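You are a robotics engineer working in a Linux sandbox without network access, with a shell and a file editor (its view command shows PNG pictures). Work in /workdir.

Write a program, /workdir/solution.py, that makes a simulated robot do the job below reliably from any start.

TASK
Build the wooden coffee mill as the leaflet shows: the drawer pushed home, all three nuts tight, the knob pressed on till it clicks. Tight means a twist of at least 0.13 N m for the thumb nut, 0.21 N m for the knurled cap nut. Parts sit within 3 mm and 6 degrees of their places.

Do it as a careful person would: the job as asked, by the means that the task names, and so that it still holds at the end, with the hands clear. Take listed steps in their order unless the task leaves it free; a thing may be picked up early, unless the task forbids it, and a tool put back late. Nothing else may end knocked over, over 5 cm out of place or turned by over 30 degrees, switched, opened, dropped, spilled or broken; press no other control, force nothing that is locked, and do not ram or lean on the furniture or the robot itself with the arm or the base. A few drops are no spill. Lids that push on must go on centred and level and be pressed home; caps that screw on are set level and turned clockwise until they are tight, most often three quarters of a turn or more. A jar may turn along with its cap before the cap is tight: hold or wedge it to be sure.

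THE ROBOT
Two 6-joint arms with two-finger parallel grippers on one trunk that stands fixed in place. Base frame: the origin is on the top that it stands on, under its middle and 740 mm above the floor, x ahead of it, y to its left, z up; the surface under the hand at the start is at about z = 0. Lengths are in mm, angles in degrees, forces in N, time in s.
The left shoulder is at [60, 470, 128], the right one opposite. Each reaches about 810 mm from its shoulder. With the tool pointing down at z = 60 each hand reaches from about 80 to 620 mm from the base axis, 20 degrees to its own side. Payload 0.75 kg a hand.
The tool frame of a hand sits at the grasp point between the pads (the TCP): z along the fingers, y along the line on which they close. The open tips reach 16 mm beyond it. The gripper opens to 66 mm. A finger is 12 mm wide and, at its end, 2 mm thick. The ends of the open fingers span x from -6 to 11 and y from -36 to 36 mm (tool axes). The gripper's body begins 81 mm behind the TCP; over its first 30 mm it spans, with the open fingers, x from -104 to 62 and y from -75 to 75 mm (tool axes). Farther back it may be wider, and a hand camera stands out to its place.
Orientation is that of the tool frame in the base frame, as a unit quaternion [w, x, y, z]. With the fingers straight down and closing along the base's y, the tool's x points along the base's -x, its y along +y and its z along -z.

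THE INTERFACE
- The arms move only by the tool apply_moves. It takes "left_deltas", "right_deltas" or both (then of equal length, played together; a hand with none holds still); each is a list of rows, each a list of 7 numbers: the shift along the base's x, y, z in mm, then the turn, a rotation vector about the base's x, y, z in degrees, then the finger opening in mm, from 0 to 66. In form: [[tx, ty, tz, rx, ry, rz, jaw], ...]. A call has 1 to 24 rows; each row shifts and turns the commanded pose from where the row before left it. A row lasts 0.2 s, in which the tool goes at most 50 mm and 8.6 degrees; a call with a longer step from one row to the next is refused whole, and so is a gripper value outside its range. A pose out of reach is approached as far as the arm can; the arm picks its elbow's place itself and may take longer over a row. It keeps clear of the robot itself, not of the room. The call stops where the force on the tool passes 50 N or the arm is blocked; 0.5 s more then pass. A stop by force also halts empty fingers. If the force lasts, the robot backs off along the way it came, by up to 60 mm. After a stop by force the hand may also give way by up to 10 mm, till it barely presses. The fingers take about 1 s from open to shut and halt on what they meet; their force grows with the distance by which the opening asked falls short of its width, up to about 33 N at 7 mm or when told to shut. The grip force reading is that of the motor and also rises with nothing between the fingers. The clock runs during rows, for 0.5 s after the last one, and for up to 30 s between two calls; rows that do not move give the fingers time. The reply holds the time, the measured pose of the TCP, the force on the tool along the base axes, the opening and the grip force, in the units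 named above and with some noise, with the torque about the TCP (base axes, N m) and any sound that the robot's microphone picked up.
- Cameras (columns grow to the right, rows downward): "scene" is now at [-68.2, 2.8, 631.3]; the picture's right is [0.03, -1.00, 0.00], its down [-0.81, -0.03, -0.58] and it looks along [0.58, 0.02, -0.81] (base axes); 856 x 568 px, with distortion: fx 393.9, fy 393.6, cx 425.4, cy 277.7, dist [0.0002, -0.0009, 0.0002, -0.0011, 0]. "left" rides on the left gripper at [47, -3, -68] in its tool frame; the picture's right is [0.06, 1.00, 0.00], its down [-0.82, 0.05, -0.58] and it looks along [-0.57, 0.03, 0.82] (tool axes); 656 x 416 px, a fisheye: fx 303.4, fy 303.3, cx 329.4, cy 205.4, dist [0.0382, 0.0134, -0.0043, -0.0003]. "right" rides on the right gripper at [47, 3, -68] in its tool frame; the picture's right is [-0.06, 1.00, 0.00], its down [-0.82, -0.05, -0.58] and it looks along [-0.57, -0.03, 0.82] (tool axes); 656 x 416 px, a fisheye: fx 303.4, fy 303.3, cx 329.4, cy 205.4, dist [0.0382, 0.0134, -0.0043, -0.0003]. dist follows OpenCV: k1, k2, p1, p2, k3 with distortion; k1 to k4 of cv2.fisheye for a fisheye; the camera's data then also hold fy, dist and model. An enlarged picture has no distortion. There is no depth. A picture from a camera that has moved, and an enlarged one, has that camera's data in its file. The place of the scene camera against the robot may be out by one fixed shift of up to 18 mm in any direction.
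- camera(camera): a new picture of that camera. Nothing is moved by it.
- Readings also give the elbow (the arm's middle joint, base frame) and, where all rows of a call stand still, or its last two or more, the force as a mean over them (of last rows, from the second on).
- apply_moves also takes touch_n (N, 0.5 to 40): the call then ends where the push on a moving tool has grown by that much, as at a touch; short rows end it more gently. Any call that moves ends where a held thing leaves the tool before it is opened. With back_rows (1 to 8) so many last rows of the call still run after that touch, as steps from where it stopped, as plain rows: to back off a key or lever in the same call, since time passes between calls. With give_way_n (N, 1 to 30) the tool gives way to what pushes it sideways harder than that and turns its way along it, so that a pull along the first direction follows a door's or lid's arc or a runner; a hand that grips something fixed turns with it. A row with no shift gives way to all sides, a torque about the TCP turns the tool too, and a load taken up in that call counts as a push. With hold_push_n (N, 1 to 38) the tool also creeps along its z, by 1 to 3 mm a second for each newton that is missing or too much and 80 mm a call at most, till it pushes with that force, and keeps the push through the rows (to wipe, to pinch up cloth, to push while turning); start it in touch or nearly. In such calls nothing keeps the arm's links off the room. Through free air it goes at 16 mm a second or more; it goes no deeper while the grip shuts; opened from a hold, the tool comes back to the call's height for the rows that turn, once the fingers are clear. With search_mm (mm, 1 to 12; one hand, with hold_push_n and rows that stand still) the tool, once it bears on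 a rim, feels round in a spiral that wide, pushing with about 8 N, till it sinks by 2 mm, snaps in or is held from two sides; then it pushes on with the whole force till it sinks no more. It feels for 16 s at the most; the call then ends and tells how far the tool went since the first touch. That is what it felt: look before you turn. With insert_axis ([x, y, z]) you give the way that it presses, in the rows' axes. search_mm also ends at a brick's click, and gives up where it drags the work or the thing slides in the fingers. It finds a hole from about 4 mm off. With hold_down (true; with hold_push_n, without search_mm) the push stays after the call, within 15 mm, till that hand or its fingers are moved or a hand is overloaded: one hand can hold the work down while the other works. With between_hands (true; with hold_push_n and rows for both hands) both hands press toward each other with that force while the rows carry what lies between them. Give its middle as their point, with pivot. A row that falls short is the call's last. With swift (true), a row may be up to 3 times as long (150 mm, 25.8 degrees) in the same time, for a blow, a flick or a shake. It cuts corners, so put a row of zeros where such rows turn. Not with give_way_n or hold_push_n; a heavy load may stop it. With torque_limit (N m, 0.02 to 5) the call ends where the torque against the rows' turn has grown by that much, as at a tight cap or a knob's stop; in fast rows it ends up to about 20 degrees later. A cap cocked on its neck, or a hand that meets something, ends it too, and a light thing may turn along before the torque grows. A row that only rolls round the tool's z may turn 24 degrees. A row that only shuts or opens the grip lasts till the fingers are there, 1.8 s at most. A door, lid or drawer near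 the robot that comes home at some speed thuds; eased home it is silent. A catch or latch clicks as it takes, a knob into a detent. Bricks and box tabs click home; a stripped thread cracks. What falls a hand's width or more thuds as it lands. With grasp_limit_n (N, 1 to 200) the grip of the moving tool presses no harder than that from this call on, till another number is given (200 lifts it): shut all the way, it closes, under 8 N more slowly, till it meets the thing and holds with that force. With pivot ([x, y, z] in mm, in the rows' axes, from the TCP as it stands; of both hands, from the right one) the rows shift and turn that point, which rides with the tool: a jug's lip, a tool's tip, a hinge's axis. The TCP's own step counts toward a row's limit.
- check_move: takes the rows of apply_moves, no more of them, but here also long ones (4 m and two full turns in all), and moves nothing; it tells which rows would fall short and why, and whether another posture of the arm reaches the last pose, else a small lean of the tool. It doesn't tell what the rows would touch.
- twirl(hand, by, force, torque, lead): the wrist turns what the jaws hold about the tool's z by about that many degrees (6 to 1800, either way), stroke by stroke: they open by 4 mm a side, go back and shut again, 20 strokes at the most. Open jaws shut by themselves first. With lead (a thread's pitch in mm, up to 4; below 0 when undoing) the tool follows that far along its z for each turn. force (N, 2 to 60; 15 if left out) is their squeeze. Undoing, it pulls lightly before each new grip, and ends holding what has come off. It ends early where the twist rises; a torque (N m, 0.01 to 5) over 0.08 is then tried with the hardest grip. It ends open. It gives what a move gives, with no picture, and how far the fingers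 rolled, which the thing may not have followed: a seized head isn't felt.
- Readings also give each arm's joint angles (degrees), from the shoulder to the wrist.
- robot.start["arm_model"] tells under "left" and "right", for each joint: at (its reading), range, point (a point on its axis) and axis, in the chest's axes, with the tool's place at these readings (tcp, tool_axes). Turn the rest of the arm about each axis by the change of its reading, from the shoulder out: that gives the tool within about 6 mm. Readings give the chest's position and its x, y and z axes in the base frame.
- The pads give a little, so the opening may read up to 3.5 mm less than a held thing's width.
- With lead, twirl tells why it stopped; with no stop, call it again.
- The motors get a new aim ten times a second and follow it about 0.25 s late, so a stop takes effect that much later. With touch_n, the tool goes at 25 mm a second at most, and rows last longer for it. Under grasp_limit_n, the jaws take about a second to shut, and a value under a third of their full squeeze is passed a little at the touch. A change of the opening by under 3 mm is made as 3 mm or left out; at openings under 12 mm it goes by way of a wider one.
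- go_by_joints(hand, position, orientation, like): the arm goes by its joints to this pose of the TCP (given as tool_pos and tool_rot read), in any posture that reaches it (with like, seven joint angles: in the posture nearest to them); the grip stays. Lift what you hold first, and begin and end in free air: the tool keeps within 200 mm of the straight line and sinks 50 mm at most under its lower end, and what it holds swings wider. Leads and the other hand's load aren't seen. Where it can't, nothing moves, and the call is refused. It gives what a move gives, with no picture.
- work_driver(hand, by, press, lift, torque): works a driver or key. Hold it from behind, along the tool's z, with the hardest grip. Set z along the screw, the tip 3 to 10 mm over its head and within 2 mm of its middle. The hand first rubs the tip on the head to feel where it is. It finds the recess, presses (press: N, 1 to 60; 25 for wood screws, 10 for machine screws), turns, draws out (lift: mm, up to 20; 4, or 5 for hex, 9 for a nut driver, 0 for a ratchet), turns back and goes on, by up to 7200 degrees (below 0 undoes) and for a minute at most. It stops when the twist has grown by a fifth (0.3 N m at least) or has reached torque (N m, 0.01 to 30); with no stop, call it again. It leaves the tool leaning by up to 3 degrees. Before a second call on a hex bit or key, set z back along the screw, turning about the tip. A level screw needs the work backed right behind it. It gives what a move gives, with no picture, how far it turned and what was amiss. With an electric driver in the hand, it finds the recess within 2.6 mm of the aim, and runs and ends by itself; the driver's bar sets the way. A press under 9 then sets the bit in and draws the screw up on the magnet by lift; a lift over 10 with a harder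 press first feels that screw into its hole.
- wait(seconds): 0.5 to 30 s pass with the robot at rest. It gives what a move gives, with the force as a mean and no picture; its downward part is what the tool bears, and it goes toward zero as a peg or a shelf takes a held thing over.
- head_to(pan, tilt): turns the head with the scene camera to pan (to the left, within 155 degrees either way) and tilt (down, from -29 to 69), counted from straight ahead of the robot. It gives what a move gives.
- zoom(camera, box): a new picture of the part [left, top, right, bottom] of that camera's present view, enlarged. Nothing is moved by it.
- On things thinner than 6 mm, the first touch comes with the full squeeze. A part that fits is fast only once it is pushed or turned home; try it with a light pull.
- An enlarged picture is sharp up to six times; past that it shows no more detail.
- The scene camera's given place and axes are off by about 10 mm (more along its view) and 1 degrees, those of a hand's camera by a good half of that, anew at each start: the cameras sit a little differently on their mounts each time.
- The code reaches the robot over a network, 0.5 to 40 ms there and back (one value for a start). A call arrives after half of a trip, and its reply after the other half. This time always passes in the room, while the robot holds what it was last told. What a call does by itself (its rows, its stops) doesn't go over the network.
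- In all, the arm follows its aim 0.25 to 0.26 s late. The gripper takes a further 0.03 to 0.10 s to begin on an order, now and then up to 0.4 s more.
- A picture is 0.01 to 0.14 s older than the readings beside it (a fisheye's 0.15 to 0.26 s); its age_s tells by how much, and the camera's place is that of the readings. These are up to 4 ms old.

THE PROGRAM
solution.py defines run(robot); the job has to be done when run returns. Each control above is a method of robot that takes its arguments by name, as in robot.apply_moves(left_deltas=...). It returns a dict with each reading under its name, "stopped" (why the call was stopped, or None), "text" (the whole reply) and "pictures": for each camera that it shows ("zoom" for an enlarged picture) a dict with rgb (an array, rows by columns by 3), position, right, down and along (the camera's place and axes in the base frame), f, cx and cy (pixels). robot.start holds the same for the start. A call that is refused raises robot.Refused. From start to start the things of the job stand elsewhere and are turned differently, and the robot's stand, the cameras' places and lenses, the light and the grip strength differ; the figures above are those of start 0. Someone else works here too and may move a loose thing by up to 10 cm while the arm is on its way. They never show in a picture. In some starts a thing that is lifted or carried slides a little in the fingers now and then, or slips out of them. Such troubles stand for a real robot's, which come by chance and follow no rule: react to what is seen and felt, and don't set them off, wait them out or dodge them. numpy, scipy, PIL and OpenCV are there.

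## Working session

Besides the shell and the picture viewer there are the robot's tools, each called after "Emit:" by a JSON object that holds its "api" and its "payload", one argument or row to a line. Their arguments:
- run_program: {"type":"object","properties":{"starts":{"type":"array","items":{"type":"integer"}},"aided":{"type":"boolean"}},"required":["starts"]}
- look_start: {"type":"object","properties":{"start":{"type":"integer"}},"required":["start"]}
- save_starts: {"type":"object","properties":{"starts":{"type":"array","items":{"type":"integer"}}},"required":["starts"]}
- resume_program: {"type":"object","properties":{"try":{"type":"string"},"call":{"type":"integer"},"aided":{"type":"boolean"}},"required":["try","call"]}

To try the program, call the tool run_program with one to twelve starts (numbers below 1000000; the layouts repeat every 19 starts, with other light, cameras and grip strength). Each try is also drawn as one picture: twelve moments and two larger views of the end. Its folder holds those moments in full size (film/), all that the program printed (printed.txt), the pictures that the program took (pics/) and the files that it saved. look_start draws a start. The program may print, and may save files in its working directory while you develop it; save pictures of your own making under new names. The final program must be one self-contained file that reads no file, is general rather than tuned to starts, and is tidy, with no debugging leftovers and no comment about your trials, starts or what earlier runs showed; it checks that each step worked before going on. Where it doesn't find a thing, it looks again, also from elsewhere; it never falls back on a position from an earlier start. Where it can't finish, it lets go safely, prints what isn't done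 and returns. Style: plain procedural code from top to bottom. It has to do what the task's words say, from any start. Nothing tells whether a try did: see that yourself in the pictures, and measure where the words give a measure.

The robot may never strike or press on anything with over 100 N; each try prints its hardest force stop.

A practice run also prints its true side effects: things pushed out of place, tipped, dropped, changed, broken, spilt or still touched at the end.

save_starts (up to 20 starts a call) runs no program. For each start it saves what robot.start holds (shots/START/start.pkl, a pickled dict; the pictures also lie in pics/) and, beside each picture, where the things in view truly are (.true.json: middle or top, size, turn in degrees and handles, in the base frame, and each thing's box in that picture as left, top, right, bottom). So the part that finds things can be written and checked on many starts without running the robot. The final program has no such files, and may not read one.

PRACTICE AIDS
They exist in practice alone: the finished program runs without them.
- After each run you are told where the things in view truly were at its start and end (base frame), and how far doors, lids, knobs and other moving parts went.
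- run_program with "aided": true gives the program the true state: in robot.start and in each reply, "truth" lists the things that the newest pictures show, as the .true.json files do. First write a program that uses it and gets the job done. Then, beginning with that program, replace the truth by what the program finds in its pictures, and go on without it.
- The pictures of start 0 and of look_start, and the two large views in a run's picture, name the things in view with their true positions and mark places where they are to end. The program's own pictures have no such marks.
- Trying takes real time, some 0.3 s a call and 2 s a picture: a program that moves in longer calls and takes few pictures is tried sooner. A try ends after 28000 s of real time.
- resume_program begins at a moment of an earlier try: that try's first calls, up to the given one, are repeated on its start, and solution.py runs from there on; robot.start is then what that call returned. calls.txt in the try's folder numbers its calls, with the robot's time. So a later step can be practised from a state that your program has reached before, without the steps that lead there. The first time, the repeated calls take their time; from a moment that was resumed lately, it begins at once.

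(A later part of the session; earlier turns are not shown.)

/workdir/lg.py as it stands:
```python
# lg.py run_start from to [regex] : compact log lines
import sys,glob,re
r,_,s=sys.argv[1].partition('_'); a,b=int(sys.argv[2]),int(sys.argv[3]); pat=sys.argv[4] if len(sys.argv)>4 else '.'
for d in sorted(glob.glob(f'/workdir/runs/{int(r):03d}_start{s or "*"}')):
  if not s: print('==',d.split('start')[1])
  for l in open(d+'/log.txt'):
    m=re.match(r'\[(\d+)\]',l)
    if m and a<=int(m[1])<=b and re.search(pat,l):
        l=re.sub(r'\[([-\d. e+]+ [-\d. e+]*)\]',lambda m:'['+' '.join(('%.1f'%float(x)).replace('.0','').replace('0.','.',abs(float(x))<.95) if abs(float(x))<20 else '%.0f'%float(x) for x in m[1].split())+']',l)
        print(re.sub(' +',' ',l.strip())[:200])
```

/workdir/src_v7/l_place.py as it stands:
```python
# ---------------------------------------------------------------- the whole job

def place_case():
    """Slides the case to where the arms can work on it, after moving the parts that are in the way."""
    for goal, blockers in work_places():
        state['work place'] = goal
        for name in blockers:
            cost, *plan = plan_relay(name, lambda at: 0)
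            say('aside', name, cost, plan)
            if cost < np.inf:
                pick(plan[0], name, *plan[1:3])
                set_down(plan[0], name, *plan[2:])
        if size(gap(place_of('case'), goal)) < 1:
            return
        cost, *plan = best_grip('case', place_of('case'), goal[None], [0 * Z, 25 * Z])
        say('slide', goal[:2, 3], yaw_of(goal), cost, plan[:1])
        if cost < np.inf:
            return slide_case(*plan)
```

```bash
cd /workdir && cat src/k_nuts.py
```

```text
# ---------------------------------------------------------------- the nuts

STROKE = 163.0  # the wrist rolls from this far one way to this far the other
THREAD = 1.2
NUT_OPENING = 34.5
HOLD = -16.0 * Z  # the force with which the other hand holds the case down
TWIST = {'thumb nut': 0.33, 'cap nut': 0.42}  # what the wrist should read; its friction is part of that


def roll_to(hand, angle, **options):
    return roll(hand, angle - angles_now(hand)[5], **options)


def twist_of(hand):
    return -np.array(reading(hand, 'ft_torque')) @ tool_now(hand)[:3, 2]


def see_nut(hand, name):
    close = hand_view(hand, dots_of(name), 25)
    see_mill([hand_view(hand), close])
    if see_seated(name, close, (0.7, 0.7, 2, 1, 1, 20), 3, FACETS[things[name]['kind']]) < 0.12:
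        raise Failed(f'the {name} is not on its thread')
    say('nut', gap(seat_of(name), place_of(name)))


def centre_on(hand, name, within, pad=0.0):
    """Sets the open fingers round the nut, with its axis this far along their pads."""
    T = pointing(place_of(name)[:3, 3] * [1, 1, 0] + (seat_of(name)[2, 3] + 4 + TIP[2]) * Z,
                 bearing(-tool_now(hand)[:3, 0])) @ pose(-pad * X)
    miss = gap(T, tool_now(hand))
    say('off', miss)
    if size(miss[:2]) > within or not -2.5 < miss[2] < 2.5 + 0.7 * height_of(name):
        settle(hand, T, within=1.0)
        relax(hand)
        say('off', gap(T, tool_now(hand)))


def start_nut(name):
    """Sets a nut on the end of its thread, where it sinks by a few mm. Returns the hand, which is still round it."""
    hand, _ = take(name)
    for wrist in (-150, -70, 10, -110):
        goals = turned_ways(name, seat_of(name))
        tools = tool_for(name, goals)
        costs = np.minimum(mill_effort(hand, np.array(lifts(5)) @ tools[:, None], NUT_OPENING), 50)
        lower_onto(hand, name, goals[np.argmin(costs + np.abs(angles_for(hand, tools)[:, 5] - wrist) / 10)],
                   SEATS[name][2], 2.0)
        sight(hand, name)
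        miss, held = gap(seat_of(name), place_of(name)), things[name]['held'][1]
        say('rel', gap(seat_of(name), alike(name, place_of(name), seat_of(name))), 'held', held[:3, 3], tilt_of(held))
        if size(miss[:2]) < 2.4 and miss[2] < 7.8:
            note_place(name, seat=in_case(lifted(seat_of(name), miss[2])))
            if size(held[:2, 3]) > 2.5 or tilt_of(held) < 175:
                let_go(hand, name, seat=things[name]['seat'])
                centre_on(hand, name, 0.0)
            return hand
        rise(hand, 20)
    raise Failed(f'the {name} does not go on its thread')


def grip_nut(hand, name, force):
    set_jaw(hand, 0, grasp_limit_n=force)
    if reading(hand, 'finger_gap') < 17:
        raise Failed(f'the fingers did not shut on the {name}')


def roll_back(hand, name):
    """Rolls the open fingers back round the nut, after a look that they are still centred on it."""
    see_nut(hand, name)
    centre_on(hand, name, 2.5)
    roll_to(hand, -STROKE)


def run_down(hand, name):
    """Turns a nut down its thread, stroke by stroke, till it bears."""
    for _ in range(14):
        if state['jaw'][hand]:
            centre_on(hand, name, 2.0)
            grip_nut(hand, name, 15)
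        before, height = angles_now(hand)[5], height_of(name)
        stopped = roll_to(hand, STROKE, step=23.5 if height > 2 else 12, torque_limit=0.1)['stopped']
        if stopped and name != 'cap nut':
            press(other(hand), angles_now(other(hand)), HOLD)
        set_jaw(hand, NUT_OPENING)
        note_place(name, seat=in_case(lifted(seat_of(name), max(0, height - THREAD * (angles_now(hand)[5] - before) / 360))))
        roll_back(hand, name)
        if stopped and height_of(name) < 4.5:
            return
    raise Failed(f'the {name} does not run down its thread')


def tighten(hand, name):
    wanted = TWIST[things[name]['kind']]
    for _ in range(6):
        see_nut(hand, name)
        centre_on(hand, name, 1.2, 2.0)
        grip_nut(hand, name, 200)
        firm, twists = reading(hand, 'finger_gap'), [0.0]
        while twists[-1] < wanted and angles_now(hand)[5] < STROKE - 10 and reading(hand, 'finger_gap') > firm - 2:
            roll(hand, 8, 4.1)
            twists.append(twist_of(hand))
        say('twists', (100 * np.array(twists)).round())
        roll(hand, -3)
        set_jaw(hand, NUT_OPENING)
        if twists[-1] >= wanted:
            return
        roll_back(hand, name)
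    raise Failed(f'the {name} does not get tight')


def reach_nut(hand, name, wrist):
    """Brings the open fingers down round a nut on its thread, with the wrist rolled this far."""
    def aim(height):
        at = place_of(name)[:3, 3]
        return pointing(at + (height + 4 + TIP[2]) * Z, bearing(at - state['shoulder'][hand]) - wrist)

    park(other(hand))
    state['jaw'][hand] = NUT_OPENING
    travel(hand, aim(30))
    see_nut(hand, name)
    creep(hand, aim(0), -Z, 2.0)
    centre_on(hand, name, 1.5)


def brace(hand, name, spots, pitches):
    """Brings the shut fingertips to the handiest of these spots, clear of the other hand that is to turn the nut.

    A spot is a point in the case's frame, the side from which the fingers come, and a cost.
    """
    case = place_of('case')
    ways = [(pointing(point, side + 180, pitch), cost) for point, side, cost in spots for pitch in pitches]
    rolls = np.array(spun(np.eye(4), ROUND)) @ pose(-TIP)
    poses, costs = np.concatenate([case @ T @ rolls for T, _ in ways]), np.repeat([cost for _, cost in ways], len(rolls))
    costs = costs + poor_sight(hand, poses @ pose(-50 * Z), carry(case, 110 * Z))
    swept = [lathe([(0, 0), (28, 0), (32, 17), (70, 77), (112, 100), (112, 212), (0, 212)], seat_of(name), spacing=8)]
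    for some in np.array_split(np.argsort(costs + strain(hand, poses))[:4000], 8):
        totals = costs[some] + mill_effort(hand, np.stack([poses[some], poses[some] @ pose(-50 * Z)], 1), 0.0)
        totals += beyond(-clearance(hand_solids(0), poses[some], swept), -22, -12)
        if totals.min() < np.inf:
            break
    else:
        raise Failed('the other hand does not reach the mill')
    T = in_case(poses[some[totals.argmin()]])
    say('bar', totals.min(), angles_for(hand, case @ T), 180 - tilt_of(case @ T), T[:3, 3])
    travel(hand, case @ T @ pose(-50 * Z))
    see_mill([hand_view(hand)], 15)
    set_jaw(hand, 0)
    T = place_of('case') @ T
    creep(hand, T, T[:3, 2], 2.0, 25.0)
    note_place('case', at=case)


def bar_crank(hand):
    """Sets the fingers in the crank's way, so that the shaft can't turn along with the cap nut."""
    crank = things['crank']['seat']
    spots = [(carry(crank, 5 * Z) + 70 * heading(side), side, 0.0) for side in ROUND if abs(wrap(side - yaw_of(crank))) > 30]
    brace(hand, 'cap nut', spots, (55, 62, 70, 78))


def hold_case(hand, name):
    """Presses on the case's top, so that the case can't turn along with a thumb nut. A corner holds worst."""
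    points = [(i * x, j * y, 86) for x, y in ((12, 47), (33, 46), (49, 44), (51, 25)) for i in (-1, 1) for j in (-1, 1)]
    spots = [(point, bearing(point) + side, min(map(abs, point)) / 22) for point in points for side in range(-60, 61, 20)]
    brace(hand, name, spots, (42, 50, 58, 66))
    creep(hand, lifted(tool_now(hand), -14), -Z, give=3.0)
    press(hand, angles_now(hand), HOLD)


def unbrace(hand):
    press(hand, angles_now(hand), 0 * Z)
    relax(hand)
    back_off(hand, 60)


def note_crank(yaw):
    """Notes which way the crank points in the case's frame; the shaft and the knob turn with it."""
    note_place('shaft', seat=SEATS['shaft'][1] @ flat(0, 0, 0, yaw - CRANK_YAW))
    for name in ('crank', 'knob'):
        if 'seat' in things[name]:
            note_place(name, seat=in_case(seat_of(name)))


def see_crank():
    """Finds which way the crank points."""
    for hand in lookouts(seat_of('crank')[:3, 3]):
        view = hand_view(hand)
        see_mill([view], 20)
        poses = [seat_of('crank') @ flat(0, 0, 0, yaw) for yaw in range(0, 360, 3)]
        solids = SHAPES['crank'] + placed(SHAPES['knob'], SEATS['knob'][1]) * ('seat' in things['knob'])
        at, share = fit_among(solids, poses, view, 2.0, (0.5, 0.5, 0.5, 0.7, 0.7, 6), solids_around('crank', 'knob'))
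        say('crank', share, yaw_of(at), yaw_of(in_case(at)))
        if share > 0.14:
            return note_crank(yaw_of(in_case(at)))
    raise Failed('the crank is not where it was')


def turn_crank(yaw, within):
    """Turns the shaft by the tight cap nut till the crank points this way in the case's frame."""
    hand = nearer_hand(seat_of('crank')[:3, 3])
    for _ in range(4):
        see_crank()
        turn = wrap(yaw_of(things['crank']['seat']) - yaw)
        if abs(turn) < within:
            return
        reach_nut(hand, 'cap nut', -turn / 2)
        set_jaw(hand, 0, grasp_limit_n=15)
        roll(hand, turn, 6.0)
        set_jaw(hand, NUT_OPENING, grasp_limit_n=200)
        note_crank(yaw)
        rise(hand, 30)
    raise Failed('the crank does not turn')


def corner_toward(hand):
    """The way, in the case's frame, to that corner of its base which is nearest to the hand's shoulder."""
    toward = bearing(carry(inv(place_of('case')), state['shoulder'][hand]))
    return toward - wrap(toward - 45, 90)


def screw_on(name):
    if 'seat' in things[name]:
        hand = nearer_hand(seat_of(name)[:3, 3])
        reach_nut(hand, name, -150)
    else:
        hand = start_nut(name)
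    if name == 'cap nut':
        bar_crank(other(hand))
    else:
        hold_case(other(hand), name)
    try:
        run_down(hand, name)
        tighten(hand, name)
    finally:
        unbrace(other(hand))
    rise(hand, 50)
    if name == 'cap nut':
        park(other(hand))
        see_crank()


def put_knob():
    hand = nearer_hand(place_of('knob')[:3, 3])
    if plan_for('knob', place_of('knob'))[0] > 8:
        turn_crank(corner_toward(hand), 10)
    state['clicked'] = False
    slide_on('knob')


def press_knob():
    """Presses harder and harder till the knob clicks. It is over a corner of the base then, so the mill won't tip."""
    hand = nearer_hand(seat_of('crank')[:3, 3])
    turn_crank(corner_toward(hand), 8)

    def aim(height):
        return pointing(carry(seat_of('knob'), (KNOB_HEIGHT + height) * Z), bearing(-T[:3, 0])) @ pose(-TIP)

    cost, _, T = easiest(hand, fingertips(carry(seat_of('knob'), (KNOB_HEIGHT + 4) * Z), [0]), lifts(0, 25))
    if cost == np.inf:
        raise Failed('no hand gets over the knob')
    travel(hand, aim(28))
    close = hand_view(hand, dots_of('knob'), 20)
    see_mill([hand_view(hand), close])
    see_seated('crank', close)
    set_jaw(hand, 0)
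    creep(hand, aim(8), -Z, 2.0)
    settle(hand, aim(8))
    creep(hand, aim(-6), -Z, give=3.0)
    angles = angles_now(hand)
    say('contact', gap(aim(0), tool_now(hand)))
    for force in range(4, 53, 4):
        if press(hand, angles, -force * Z)['stopped'] or state['clicked']:
            break
    say('pressed', force, gap(tool_at(hand, angles), tool_now(hand)))
    press(hand, angles, 0 * Z)
    relax(hand)
    rise(hand, 30)
    if not state['clicked']:
        raise Failed('the knob does not click')
```

```bash
cd /workdir && cat src/j_seat.py
```

```text
# ---------------------------------------------------------------- putting parts into the mill
# Each part's guide, its seat in the guide's frame, and the heights over the seat from which the hand looks.

CRANK_YAW = 60.0
HALF_IN = 42.0  # how far out the drawer still is when the fingers have to let go of it
DRAWER_WAY = ((HALF_IN, 0), (70, 0), (102, 0), (112, 22))  # how far out and how high it is as it comes in
SEATS = {
    'drawer': ('case', flat(0, -56, 12), ()),
    'shaft': ('case', flat(0, 0, 81, CRANK_YAW), (32, 14)),
    'ring': ('case', flat(0, 0, 88), (114, 18)),
    'hopper': ('case', flat(0, 0, 80), (122, 34)),
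    'bridge': ('case', flat(0, 0, 136), (68, 39)),
    'thumb nut 1': ('case', flat(POSTS[0], 0, 146), (36, 17)),
    'thumb nut 2': ('case', flat(POSTS[1], 0, 146), (36, 17)),
    'collar': ('shaft', flat(0, 0, 65), (62,)),
    'wheel': ('shaft', flat(0, 0, 78), (52,)),
    'crank': ('shaft', flat(0, 0, 88), (46, 29)),
    'cap nut': ('shaft', flat(0, 0, 101.2), (36, 17)),
    'knob': ('crank', flat(CRANK_ARM, 0, 9), (42, 23)),
}


def seat_of(name):
    guide, seat, _ = SEATS[name]
    return place_of(guide) @ seat


def in_case(at):
    return inv(place_of('case')) @ at


def mill_solids():
    """The case with the large parts that sit in it, in its own frame, and everything else that may hide them."""
    names = [name for name in ('drawer', 'hopper', 'bridge') if name in state['done']]
    solids = SHAPES['case'] + [body for name in names for body in placed(shape_of(name), things[name]['seat'])]
    return solids, all_but('case', *names)


def all_but(*names):
    return [body for name in things if name not in names and not missing([name])
            for body in placed(shape_of(name), place_of(name))]


def fit_mill(view, within, turn):
    """Where the case is in a picture, if it has been shifted and turned by so much at most, and how sure that is."""
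    case = place_of('case')
    poses = spun(flat(*case[:2, 3], 0, yaw_of(case)), sorted(range(-turn, turn + 1, 7), key=abs))
    solids, others = mill_solids()
    return fit_near(solids, poses, view, within, (30, 30, 2, 0.4, 0.4, 10), others)


def see_mill(views, within=8):
    """Corrects the belief of where the case stands."""
    solids, others = mill_solids()
    fits = [fit_near(solids, [place_of('case')], views[0], within, (8, 8, 2, 0.4, 0.4, 4), others)]
    if fits[0][1] < ENOUGH:
        fits.append(fit_mill(views[0], 40, 42))
    at, share = refine(solids, surest(fits)[0], views, (2, 2, 2, 0.4, 0.4, 1), others, (0.8, 0.5, 0.4))
    if share < 0.12:
        raise Failed('the case is not where it was')
    note_place('case', at=at)


def find_mill():
    """Finds the case again, where it may have been shifted and turned."""
    point = carry(place_of('case'), 70 * Z)
    for hand in (nearer_hand(point), other(nearer_hand(point))):
        for _ in lookouts(point, 250, 4, (15, 0, 30), hand):
            view = hand_view(hand)
            at, share = surest([fit_mill(view, 35, 42), fit_mill(view, 120, 84)])
            if share > ENOUGH:
                return note_place('case', at=at)
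    raise Failed('the case is nowhere to be seen')


def see_seated(name, view, spread=(1, 1, 0.2, 0.5, 0.5, 6), within=2.0, yaws=(0,)):
    at, share = fit_near(shape_of(name), spun(place_of(name), yaws), view, within, spread, all_but(name))
    if share > 0.12:
        note_place(name, seat=in_case(at))
    return share


def sight(hand, name):
    """Looks at the held part and at where it is to go."""
    guide = SEATS[name][0]
    points = dots_of(name)
    if guide != 'case':
        points = np.vstack([points, carry(seat_of(name), [[0, 0, -10], [0, 0, 20]])])
    close, whole = hand_view(hand, points, 10), hand_view(hand)
    if not see_in_hand(hand, name, close, 3):
        raise Failed(f'the {name} does not sit in the fingers as it should')
    see_mill([whole, close])
    if guide != 'case':
        see_seated(guide, close)


def lower_onto(hand, name, planned, heights, lowest=0.0):
    """Lines the held part up over its seat, with a look from each of these heights, and lowers it."""
    def aim(height):
        return lifted(tool_for(name, alike(name, seat_of(name), planned)), height)

    if size(gap(tool_now(hand), aim(heights[0]))) > 12:
        travel(hand, aim(heights[0] + 3))
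    for height in heights:
        creep(hand, aim(height), -Z, 4.0, 25.0, 12.0)
        sight(hand, name)
    creep(hand, aim(heights[-1] - 3), -Z, 2.0)
    settle(hand, aim(heights[-1] - 3))
    creep(hand, aim(lowest), -Z, longest=6.0)


def height_of(name):
    """How high a part is over its seat."""
    return carry(inv(seat_of(name)), place_of(name)[:3, 3])[2]


def drawer_at(out, height=0.0):
    return seat_of('drawer') @ pose((0, -out, height))


def plan_for(name, at):
    """The best way to bring a part from this place into the mill."""
    if name == 'drawer':
        goal = drawer_at(HALF_IN)
        return best_grip(name, at, goal[None], [drawer_at(*step) @ inv(goal) for step in DRAWER_WAY],
                         lambda grip: grip[1, 0] < 0)
    return best_grip(name, at, turned_ways(name, seat_of(name)), lifts(*np.linspace(3, SEATS[name][2][0] + 6, 4)),
                     lambda grip: 'nut' not in name or grip[2, 2] < -0.999, carry(place_of('case'), 110 * Z))


def ways_to_rest(name, spot):
    """Sets of poses in which to let go of a part at a spot. One that isn't upright may drop the last degrees."""
    kind, tilt = things[name]['kind'], tilt_of(place_of(name))

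    def tipped(yaws, tilts):
        return on_spot(kind, [T for yaw in yaws for a in tilts for T in spun(flat(0, 0, 0, yaw) @ pose(turn=a * Y), ROUND)], spot)

    if tilt < 45:
        return [turned_ways(name, on_spot(kind, [flat(0, 0, 0, yaw_of(place_of(name)) + turn)], spot)[0])
                for turn in range(0, PERIOD.get(kind, 1), 60)]
    return ([tipped(ROUND, [0] if kind == 'shaft' else [0, 14])]
            + [tipped([yaw - 15, yaw + 15], [tilt] if tilt < 135 else [90, 102]) for yaw in range(0, 360, 60)])


def plan_relay(name, onward):
    """The best way to set a part down elsewhere. onward gives the cost of going on from a place."""
    at = place_of(name)
    spots, tight = free_spots(name)
    far = from_shoulders(spots)
    giver = from_shoulders(at[:3, 3]).argmin()
    plans = [(np.inf,)]
    for taker in np.argsort(from_shoulders(seat_of(name)[:3, 3] if name == 'drawer' else state['work place'][:3, 3])):
        costs = (tight + np.linalg.norm(spots - at[:3, 3], axis=1) / 400 + beyond(far[giver], 480, 645)
                 + beyond(far[taker], 470, 555) + beyond(-far.min(0), -260, -180))
        for _ in range(3):
            spot = spots[costs.argmin()]
            if costs.min() >= min(plan[0] for plan in plans) - 2:
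                break
            for goals in ways_to_rest(name, spot):
                cost, *plan = best_grip(name, at, goals, lifts(3, 30, 60))
                if cost + costs.min() < min(plan[0] for plan in plans):
                    plans.append((cost + costs.min() + onward(come_to_rest(name, plan[-1])), *plan))
            costs[np.linalg.norm(spots - spot, axis=1) < 60] = np.inf
    return min(plans, key=lambda plan: plan[0])


def relay(name, hand, grip, width, goal):
    pick(hand, name, grip, width)
    set_down(hand, name, goal)


def fingertips(point, pitches):
    """Poses with the shut fingertips at this point."""
    return np.array([pointing(point, yaw, pitch) @ pose(-TIP) for yaw in ROUND for pitch in pitches])


def plan_shove(name, shift):
    """The best way to push a part over the table by this shift: its cost, the hand, where it begins, and the shift."""
    at, dots, steps = place_of(name), dots_of(name), np.array([pose(share * shift) for share in np.linspace(0, 1, 5)])
    middle = (dots.min(0) + dots.max(0)) / 2 * [1, 1, 0]
    room = clearance(shape_of(name), steps @ at, solids_around(name) + ROBOT, 60.0)
    if room.min() < min(room[0] - 1, 5) or np.linalg.norm(table_spots(0) - middle - shift, axis=1).min() > 15:
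        return np.inf,
    onward = min(pick_costs(hand, name, steps[-1] @ at, lambda grip: True).min() for hand in HANDS) - room[-1] / 10
    poses = fingertips(middle + 4 * Z - 110 * unit(shift), PITCHES)
    for _ in range(6):
        poses[:, :3, 3] += (clearance(pair(FINGERS, 0), poses, placed(shape_of(name), at), 60.0) - 6)[:, None] * unit(shift)
    ways = np.hstack([poses[:, None] @ [pose(-HOVER * Z), pose(-HOVER / 2 * Z)], steps @ poses[:, None]])
    costs = np.array([mill_effort(hand, ways, 0.0, name) for hand in HANDS]) + np.abs(poses[:, :3, 0] @ unit(shift))
    i, j = np.unravel_index(costs.argmin(), costs.shape)
    return costs[i, j] + onward, HANDS[i], poses[j], shift


def shove_clear(name):
    """Pushes a part that is too hemmed in for any grip into the open, with the shut fingertips."""
    cost, *plan = min((plan_shove(name, length * heading(side)) for side in ROUND[::2] for length in (45, 80)),
                      key=lambda plan: plan[0])
    say('SHOVE', name, cost, plan[:1], plan[2:])
    if cost < np.inf:
        hand, T, shift = plan
        park(other(hand))
        state['jaw'][hand], state['handled'] = 0, name
        travel(hand, T @ pose(-HOVER * Z))
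        if creep(hand, T, T[:3, 2], 2.0) < 5:
            short = creep(hand, pose(shift) @ T, unit(shift), 3.0, 8.0)
            note_place(name, at=pose(shift - (short + 6) * unit(shift)) @ place_of(name))
        back_off(hand, 50)


def take(name):
    """Takes a part up so that it can go into the mill, if need be by way of other places on the table."""
    for relays_left in (3, 2, 1, 0):
        if name == 'ring':
            see_lugs()
        cost, *plan = plan_for(name, place_of(name))
        if cost <= 8 or not relays_left:
            break
        detour, *first = plan_relay(name, lambda at: min(plan_for(name, at)[0], 60 + tilt_of(at) / 3))
        say('relay', name, cost, detour, first[:1], first and first[-1][:3, 3], first and tilt_of(first[-1]))
        if detour + (10 if name == 'shaft' else 2) >= cost:
            break
        relay(name, *first)
    if cost == np.inf:
        if not can_take(name):
            shove_clear(name)
        raise Failed(f'no grip brings the {name} into the mill')
    hand, grip, width, goal = plan
    say('=====', name, cost, hand, 'pitch', 180 - tilt_of(grip))
    pick(hand, name, grip, width)
    return hand, goal


def is_home(name, at):
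    miss = gap(np.eye(4), inv(seat_of(name)) @ at)
    return (-miss[1] < 2.0 if name == 'drawer' else miss[2] < 3.5) and size(miss[3:5]) < 6


def look_at_seat(name):
    """Looks from the side whether a part is at its seat or over it. Returns its pose, if it is."""
    seat, dots = in_case(seat_of(name)), carry(seat_of(name), all_dots(shape_of(name)))
    yaws = FACETS.get(things[name]['kind'], {'shaft': range(-30, 30, 10), 'crank': range(-9, 10, 3)}.get(name, [0]))
    shifts = np.arange(0, 90, 1.5)[:, None] * -Y if name == 'drawer' else np.arange(0, 22, 1.5)[:, None] * Z
    spread = (0.7, 3, 0.7, 1, 1, 1) if name == 'drawer' else (0.7, 0.7, 3, 3, 3, 10)
    point = carry(seat_of(name), (0, -15, 30)) if name == 'drawer' else dots[dots[:, 2] > dots[:, 2].max() - 20].mean(0)

    def in_sight(eye):
        return (~hidden(all_but(name), dots[::len(dots) // 150 + 1], eye)).mean()

    most = max(in_sight(point + 130 * (heading(side) + Z)) for side in ROUND[::3])
    fits = [(None, ENOUGH)]
    for hand in lookouts(point, 180, 4, (36, 24, 12, 0), suits=lambda eye: in_sight(eye) >= 0.6 * most):
        close = hand_view(hand, dots, 22)
        see_mill([hand_view(hand), close], 15)
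        poses = [place_of('case') @ pose(shift) @ T for shift in shifts for T in spun(seat, yaws)]
        at, share = fit_among(shape_of(name), poses, close, 0.8, spread, all_but(name))
        say('SEAT', name, round(share, 2), gap(np.eye(4), inv(seat_of(name)) @ at))
        if share > SURE or share > ENOUGH and is_home(name, at):
            return at
        fits.append((at, share))
    return surest(fits)[0]


def check_seat(name):
    """Makes sure that a part is home. If it isn't, notes where it has stuck."""
    at = look_at_seat(name)
    if at is None:
        note_lost(name)
        raise Failed(f'the {name} is not at its seat')
    if not is_home(name, at):
        note_place(name, **({'seat': in_case(at)} if name in FASTENED else {'at': at}))
        raise Failed(f'the {name} is not home')
    turn = yaw_of(inv(seat_of(name)) @ at) * (name in ('shaft', 'crank'))
    note_place(name, seat=in_case(seat_of(name) @ flat(0, 0, 0, turn)))


ENGAGED = {'shaft': 3, 'ring': 3, 'hopper': 8, 'bridge': 10, 'collar': 12, 'wheel': 4, 'crank': 5, 'knob': 11}
FASTENED = ('drawer', 'thumb nut 1', 'thumb nut 2', 'cap nut', 'knob')


def work_in(hand, name, planned):
    """Turns a perched part to and fro about its axis under a light push, till it sinks."""
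    def aim(height, turn):
        return tool_for(name, alike(name, seat_of(name), planned) @ flat(0, 0, height, turn))

    perched = height_of(name)
    glide(hand, aim(perched - 6, 0), 2.0)
    for turn in (1.5, 3, 4.5, 2, 0, -1.5, -3, -4.5, -6, -7.5, -4, 0, 4, 6, 7.5):
        glide(hand, aim(height_of(name), turn), 2.0)
        say('work in', turn, height_of(name))
        if height_of(name) < perched - 2.5:
            return creep(hand, aim(0, turn), -Z, longest=6.0)
    relax(hand)


def slide_on(name):
    hand, goal = take(name)
    for attempt in range(3):
        lower_onto(hand, name, goal, SEATS[name][2][-1 if attempt else 0:])
        if height_of(name) > ENGAGED[name]:
            checkpoint('perched')
            work_in(hand, name, goal)
        sight(hand, name)
        say('rel', gap(seat_of(name), alike(name, place_of(name), seat_of(name))))
        if height_of(name) < ENGAGED[name]:
            break
        rise(hand, 12)
    else:
        raise Failed(f'the {name} does not go on')
    let_go(hand, name, seat=in_case(alike(name, seat_of(name), place_of(name))))
    back_off(hand, 30)


def easiest(hand, poses, backs, *but):
    """The easiest of these poses for the shut hand, coming in through these steps back: its cost, the hand, the pose."""
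    costs = mill_effort(hand, np.array(backs) @ poses[:, None], 0.0, *but)
    return costs.min(), hand, poses[costs.argmin()]


def drawer_out():
    return -carry(inv(seat_of('drawer')), place_of('drawer')[:3, 3])[1]


def put_drawer():
    """Sets the drawer's far end on the sill before the opening, and slides it in as far as the fingers allow."""
    def aim(out, height):
        return tool_for('drawer', drawer_at(out, height))

    hand, _ = take('drawer')
    travel(hand, aim(*DRAWER_WAY[-1]))
    sight(hand, 'drawer')
    for _ in range(3):
        glide(hand, aim(102, 6), 5.0)
        sight(hand, 'drawer')
        settle(hand, aim(96, 4.5), Z, 1.2)
        creep(hand, aim(95.5, -0.7), -Z, give=4.0)
        for out in (80, HALF_IN):
            creep(hand, aim(out, 0.2), place_of('case')[:3, 1], 3.0, 8.0, 16.0)
            sight(hand, 'drawer')
            say('rel', gap(np.eye(4), inv(seat_of('drawer')) @ place_of('drawer')))
            if drawer_out() > out + 10:
                break
        else:
            let_go(hand, 'drawer', seat=in_case(drawer_at(drawer_out())))
            return back_off(hand, 45)
        creep(hand, aim(106, 1), -place_of('case')[:3, 1], 4.0, 20.0, 25.0)
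    raise Failed('the drawer does not go into its opening')


def push_drawer():
    """Pushes the drawer home by its knob, with the shut fingers. Where it wedges, the push changes its slope."""
    inward, poses = place_of('case')[:3, 1], fingertips(carry(drawer_at(0), (0, -55, 16)), PITCHES)
    for _ in range(5):
        poses[:, :3, 3] += clearance(pair(FINGERS, 0), poses, placed(SHAPES['drawer'], drawer_at(0)))[:, None] * inward
    before = pose(-(drawer_out() + 10) * inward)
    backs = [np.eye(4), before, lifted(before, 40)]
    cost, hand, T = min((easiest(hand, poses, backs, 'drawer') for hand in HANDS), key=lambda plan: plan[0])
    if cost == np.inf:
        raise Failed('no hand gets in front of the drawer')
    say('push', cost, hand, 180 - tilt_of(T))
    park(other(hand))
    state['jaw'][hand] = 0
    travel(hand, lifted(before, 40) @ T)
    creep(hand, before @ T, -Z, 2.0)
    for lift in (1, 3, -1, 2):
        if creep(hand, pose(5 * inward) @ T, inward, longest=8.0, give=16.0) < 12:
            break
        say('JAM', lift)
        press(hand, angles_now(hand), 6 * inward + lift * Z)
        relax(hand)
    rise(hand, 15, -inward)
    back_off(hand, 50)


def keep_drawer_home():
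    """Pushes the drawer in again if it has crept out as the case was shaken."""
    for _ in range(3):
        at = look_at_seat('drawer')
        if at is None or carry(inv(seat_of('drawer')), at[:3, 3])[1] > -1.3:
            return
        note_place('drawer', seat=in_case(at))
        push_drawer()
        note_place('drawer', seat=SEATS['drawer'][1])
    raise Failed('it does not go home')
```

```bash
cd /workdir && cat src/l_place.py && python3 lg.py 40_70 935 975 | cut -c1-200
```

```text
# ---------------------------------------------------------------- the whole job

ATTEMPTS = 10  # at each step


def shift_case():
    """Slides the case to a handier place, after moving the parts that are in the way. False if there is none."""
    for goal, blockers in work_places():
        state['work place'] = goal
        for name in blockers:
            if name == 'ring':
                see_lugs()
            cost, *plan = plan_relay(name, lambda at: 0)
            say('aside', name, cost, plan[:1])
            if cost < np.inf:
                relay(name, *plan)
        now = place_of('case')
        step = gap(now, goal)
        if size(step[[0, 1, 5]]) < 2:
            break
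        backs = lifts(25) + [nudge(now, share * step) @ inv(goal) for share in np.linspace(0, 1, 9)]
        cost, *plan = best_grip('case', now, goal[None], backs)
        say('slide', goal[:2, 3], yaw_of(goal), 'from', place_of('case')[:2, 3], yaw_of(place_of('case')), cost, plan[:1])
        if cost < np.inf:
            slide_case(*plan)
            say('slid', gap(goal, place_of('case')), 'pitch', 180 - tilt_of(plan[1]))
            return True
    return False


def place_case():
    for _ in range(5):
        if not shift_case():
            break
    state['work place'] = place_of('case')


def do_step(name):
    begun = 'seat' in things[name]
    if name in ('drawer', 'shaft') and not begun:
        place_case()
    if name == 'drawer':
        if not begun:
            put_drawer()
        push_drawer()
    elif name == 'knob':
        if not begun:
            put_knob()
        if not state['clicked']:
            press_knob()
        turn_crank(CRANK_YAW, 2.5)
    elif name in FASTENED:
        screw_on(name)
    elif not begun:
        slide_on(name)
    check_seat(name)


def put_aside(hand, name):
    """Sets a held part down on a free spot nearby, upright if the grip allows that."""
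    at, kind = place_of(name), things[name]['kind']
    spots, costs = free_spots(name)
    costs += np.linalg.norm(spots - at[:3, 3], axis=1) / 300 + beyond(from_shoulders(spots)[HANDS.index(hand)], 450, 600)
    costs += beyond(-from_shoulders(spots).min(0), -260, -180)
    goals = on_spot(kind, [pointing(0 * Z, yaw, pitch) @ things[name]['held'][1]
                           for yaw in ROUND for pitch in range(-60, 61, 2)], spots[costs.argmin()])
    tilts = np.array([tilt_of(T) for T in goals])
    costs = tilts / 15 + np.abs(tilts[:, None] - RESTS[kind]).min(1) / (0.5 if kind == 'shaft' else 4)
    ways = np.array(lifts(3)) @ tool_for(name, goals)[:, None]
    costs += np.minimum(mill_effort(hand, ways, loose_for(reading(hand, 'finger_gap'))), 500)
    set_down(hand, name, goals[costs.argmin()])


def free_hand(hand):
    """Empties the hand safely, and takes it out of the way."""
    name = held_by(hand)
    if name == 'case':
        let_go(hand, name, at=flat(*place_of(name)[:2, 3], 0, yaw_of(place_of(name))))
    elif name and reading(hand, 'finger_gap') < 5 and not see_in_hand(hand, name, hand_view(hand)):
        note_lost(name)
    elif name:
        if name == 'drawer' and size(gap(drawer_at(drawer_out()), place_of(name))) < 12 and drawer_out() < 100:
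            glide(hand, tool_for(name, drawer_at(110, 2)), 5.0)
        rise(hand, 20)
        put_aside(hand, name)
    if reading(hand, 'finger_gap') > 3 and not state['jaw'][hand]:
        set_jaw(hand, loose_for(reading(hand, 'finger_gap') + 2))
    if clearance(hand_solids(opening_of(hand)), tool_now(hand)[None], solids_around() + TABLE)[0] < 20:
        back_off(hand, 50)


def recover(name):
    """After a mishap: frees the hands, and finds out where the mill and the part in question are now."""
    for hand in HANDS:
        free_hand(hand)
    if 'trying' in state:
        key, tool = state.pop('trying')
        state['tried'].setdefault(key, []).append(tool)
    find_mill()
    if 'crank' in state['done']:
        see_crank()
    part = state.get('handled', name)
    if part == 'case':
        return
    near = things[part]['near'] if missing([part]) else place_of(part)[:3, 3]
    if 'at' in things[part]:
        try:
            for hand in lookouts(near, 220, 1):
                return see_on_table(hand, part, 15)
        except Failed:
            pass
    note_place(part, near=near)
    by_seat = part == name and size((near - seat_of(part)[:3, 3])[:2]) < 120 and near[2] > seat_of(part)[2, 3] - 6
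    at = look_at_seat(part) if by_seat else None
    if at is None:
        search([part], near * [1, 1, 0])
    else:
        note_place(part, seat=in_case(at))


def build():
    for name in SEATS:
        attempt = 0
        while name not in state['done']:
            try:
                if attempt:
                    recover(name)
                do_step(name)
                state['done'].append(name)
                state.pop('handled', None)
                checkpoint(name)
            except (Failed, state['robot'].Refused) as trouble:
                attempt += 1
                if attempt == ATTEMPTS:
                    raise
                print(f'Trying again, as {trouble}.')
                checkpoint('failed')
        if name in FASTENED[1:]:
            try:
                keep_drawer_home()
            except Failed as trouble:
                print(f'The drawer may have come out, and {trouble}.')


def run(robot):
    things.clear()
    state.clear()
    state.update(robot=robot, reading=robot.start, head=np.eye(4), clicked=False, done=[], tried={})
    learn_arms(robot.start)
    try:
        survey()
        checkpoint('surveyed')
        build()
        print('The mill is built.')
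    except Exception as trouble:
        print(f'Stopped: {trouble}. Not done:', ', '.join(name for name in SEATS if name not in state['done']))
    for hand in HANDS:
        try:
            free_hand(hand)
            park(hand)
        except Exception as trouble:
            print(f'The {hand} hand is not clear: {trouble}.')
[935] move right 4 cmd [1.4 5.2 27] got [.9 .2 2.7] at [252 -181 234] F [-3 -6.7 -5] gap 0.0
[937] move right 6 cmd [.9 1.4 32] got [1.2 1.5 33] at [253 -180 267] F [-3.9 -7.9 -6.2] gap 0.0
[938] move right 5 cmd [58 -4 48] got [56 -3 49] at [310 -183 315] F [-6.7 -8.7 -9.4] gap 0.0
[939] move right 3 cmd [0 0 0] got [.1 .5 0] at [310 -182 315] F [-2.9 -2 -1.3] gap 65.9
[940] fit mix share 0.33 moved [-.9 .8 -1.6 .2 .2 0] 1.0s
[940] crank 0.33534519941117724 -163.24999567697972 -134.68984587229306
[941] move right 14 cmd [17.1 23 -88] got [18.1 21 -83] at [328 -161 232] F [.2 1.3 4.4] gap 35.0
[943] fit mix share 0.36 moved [-.6 1.8 1.6 .3 .2 -.4] 0.9s
[943] fit cap nut share 0.32 moved [-1 -2 -.6 .8 -.2 -3.4] 0.4s
[943] nut [-.6 -.9 -.4 .8 -1.1 -108]
[944] move right 5 cmd [-.6 -.8 -9.7] got [-.2 -0 -13.9] at [328 -161 218] F [5.1 4.7 4.6] gap 35.0
[945] move right 5 cmd [-1.1 -.4 -6.2] got [.8 -0 -10.8] at [329 -161 207] F [7.9 10.2 3.7] gap 35.0
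[946] move right 4 cmd [-1.1 -.4 -1.7] got [-1.9 .3 -3.2] at [327 -161 204] F [9.1 10.5 3.3] gap 35.0
[946] off [-.9 .5 1.4 .4 -.2 -0]
[947] move right 3 cmd [0 0 0] got [-.1 .1 -.3] at [327 -161 204] F [4.7 7 .4] gap 23.4 {'grasp_limit_n': 15}
[949] roll 165 q [50 21 73 -2.3 85 85] at [330 -163 204] F [5.5, 4.7, -0.3] T [0.33, -0.32, 0.06] 23.4 13.2
[950] move right 3 cmd [0 0 0] got [-2.4 1.6 .7] at [327 -162 205] F [9.3 10.7 3.3] gap 34.4 {'grasp_limit_n': 200}
[951] move right 6 cmd [.9 1 36] got [-.5 .8 36] at [327 -161 240] F [-2 -2.8 -5.8] gap 34.4
[952] move right 13 cmd [-18.6 -23 77] got [-16.5 -21 76] at [310 -182 316] F [.2 .1 -4.9] gap 34.4
[953] move right 3 cmd [0 0 0] got [-0 -.5 .7] at [310 -182 317] F [4.3 5.4 .2] gap 65.9
[954] fit mix share 0.34 moved [.4 -1.6 -1.5 -0 -0 0] 1.0s
[954] crank 0.3858809492381529 30.699365373965573 59.27399450792337
[955] move right 7 cmd [34 7.5 -33] got [34 7 -33] at [344 -175 284] F [6 7.3 4.5] gap 65.9
[957] fit mix share 0.00 moved [0 0 0 0 0 0] 0.0s
[957] fit mix share 0.08 moved [-9.6 32 -0 -0 -0 47] 1.5s
[957] PRINT Trying again, as the case is not where it was.
[957] CHECKPOINT failed resume at 955 1583.7
[958] move right 5 cmd [-67 -49 -62] got [-66 -48 -59] at [277 -224 225] F [5.6 7.3 1.8] gap 65.9
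[959] fit mix share 0.31 moved [-.8 1.2 .6 -.3 .1 .3] 3.0s
[959] fit mix share 0.31 moved [-.8 1.2 .6 -.3 .1 .3] 4.7s
[960] move right 5 cmd [37 43 87] got [32 41 90] at [309 -183 316] F [-6.4 -8.6 -8.7] gap 65.9
[961] fit mix share 0.35 moved [.5 -.7 -1.5 -.1 -.2 -.2] 0.9s
[961] crank 0.40235023803553227 30.83385266538295 59.28698067071815
[962] move right 7 cmd [32 5.1 -25] got [37 6.7 -32] at [346 -176 283] F [6.7 7.2 5.3] gap 65.9
[964] fit mix share 0.00 moved [0 0 0 0 0 0] 0.0s
[964] fit mix share 0.10 moved [-10.4 33 -.1 0 -0 45] 1.3s
[964] PRINT Trying again, as the case is not where it was.
[964] CHECKPOINT failed resume at 962 1599.2
[965] move right 5 cmd [-68 -49 -62] got [-68 -48 -60] at [278 -224 224] F [6.5 7 2.1] gap 65.9
[966] fit mix share 0.33 moved [-.5 .7 .4 -.3 .1 .1] 2.9s
[966] fit mix share 0.32 moved [-.6 .7 .4 -.3 .1 .1] 4.6s
[967] move right 6 cmd [36 44 87] got [34 42 90] at [312 -182 314] F [-6.8 -7.5 -9.1] gap 65.9
[968] fit mix share 0.36 moved [-.3 -.7 -1.1 -.2 -.1 -.1] 2.1s
[968] crank 0.1845697548061037 30.935062052609098 59.38214350377537
[969] move right 7 cmd [31 4.8 -25] got [32 6.4 -30] at [344 -175 284] F [5.6 7.1 5.5] gap 65.9
[971] fit mix share 0.00 moved [0 0 0 0 0 0] 0.0s
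[971] fit mix share 0.08 moved [-8.7 31 0 -0 -0 47] 1.0s
[971] PRINT Trying again, as the case is not where it was.
[971] CHECKPOINT failed resume at 969 1614.7
[972] move right 5 cmd [-68 -48 -62] got [-69 -47 -58] at [276 -222 226] F [4.1 4.5 .9] gap 65.9
[973] fit mix share 0.31 moved [-.6 -.3 .1 -.4 .2 .1] 2.1s
[973] fit mix share 0.31 moved [-.6 -.3 .1 -.4 .2 .1] 2.9s
[974] move right 5 cmd [38 41 87] got [36 38 89] at [311 -184 314] F [-7.3 -7.3 -8.2] gap 65.9
[975] fit mix share 0.35 moved [.9 .8 -1 -.1 -.3 -.1] 1.0s
[975] crank 0.16253491673460957 31.16570632437904 59.631441536197975
```

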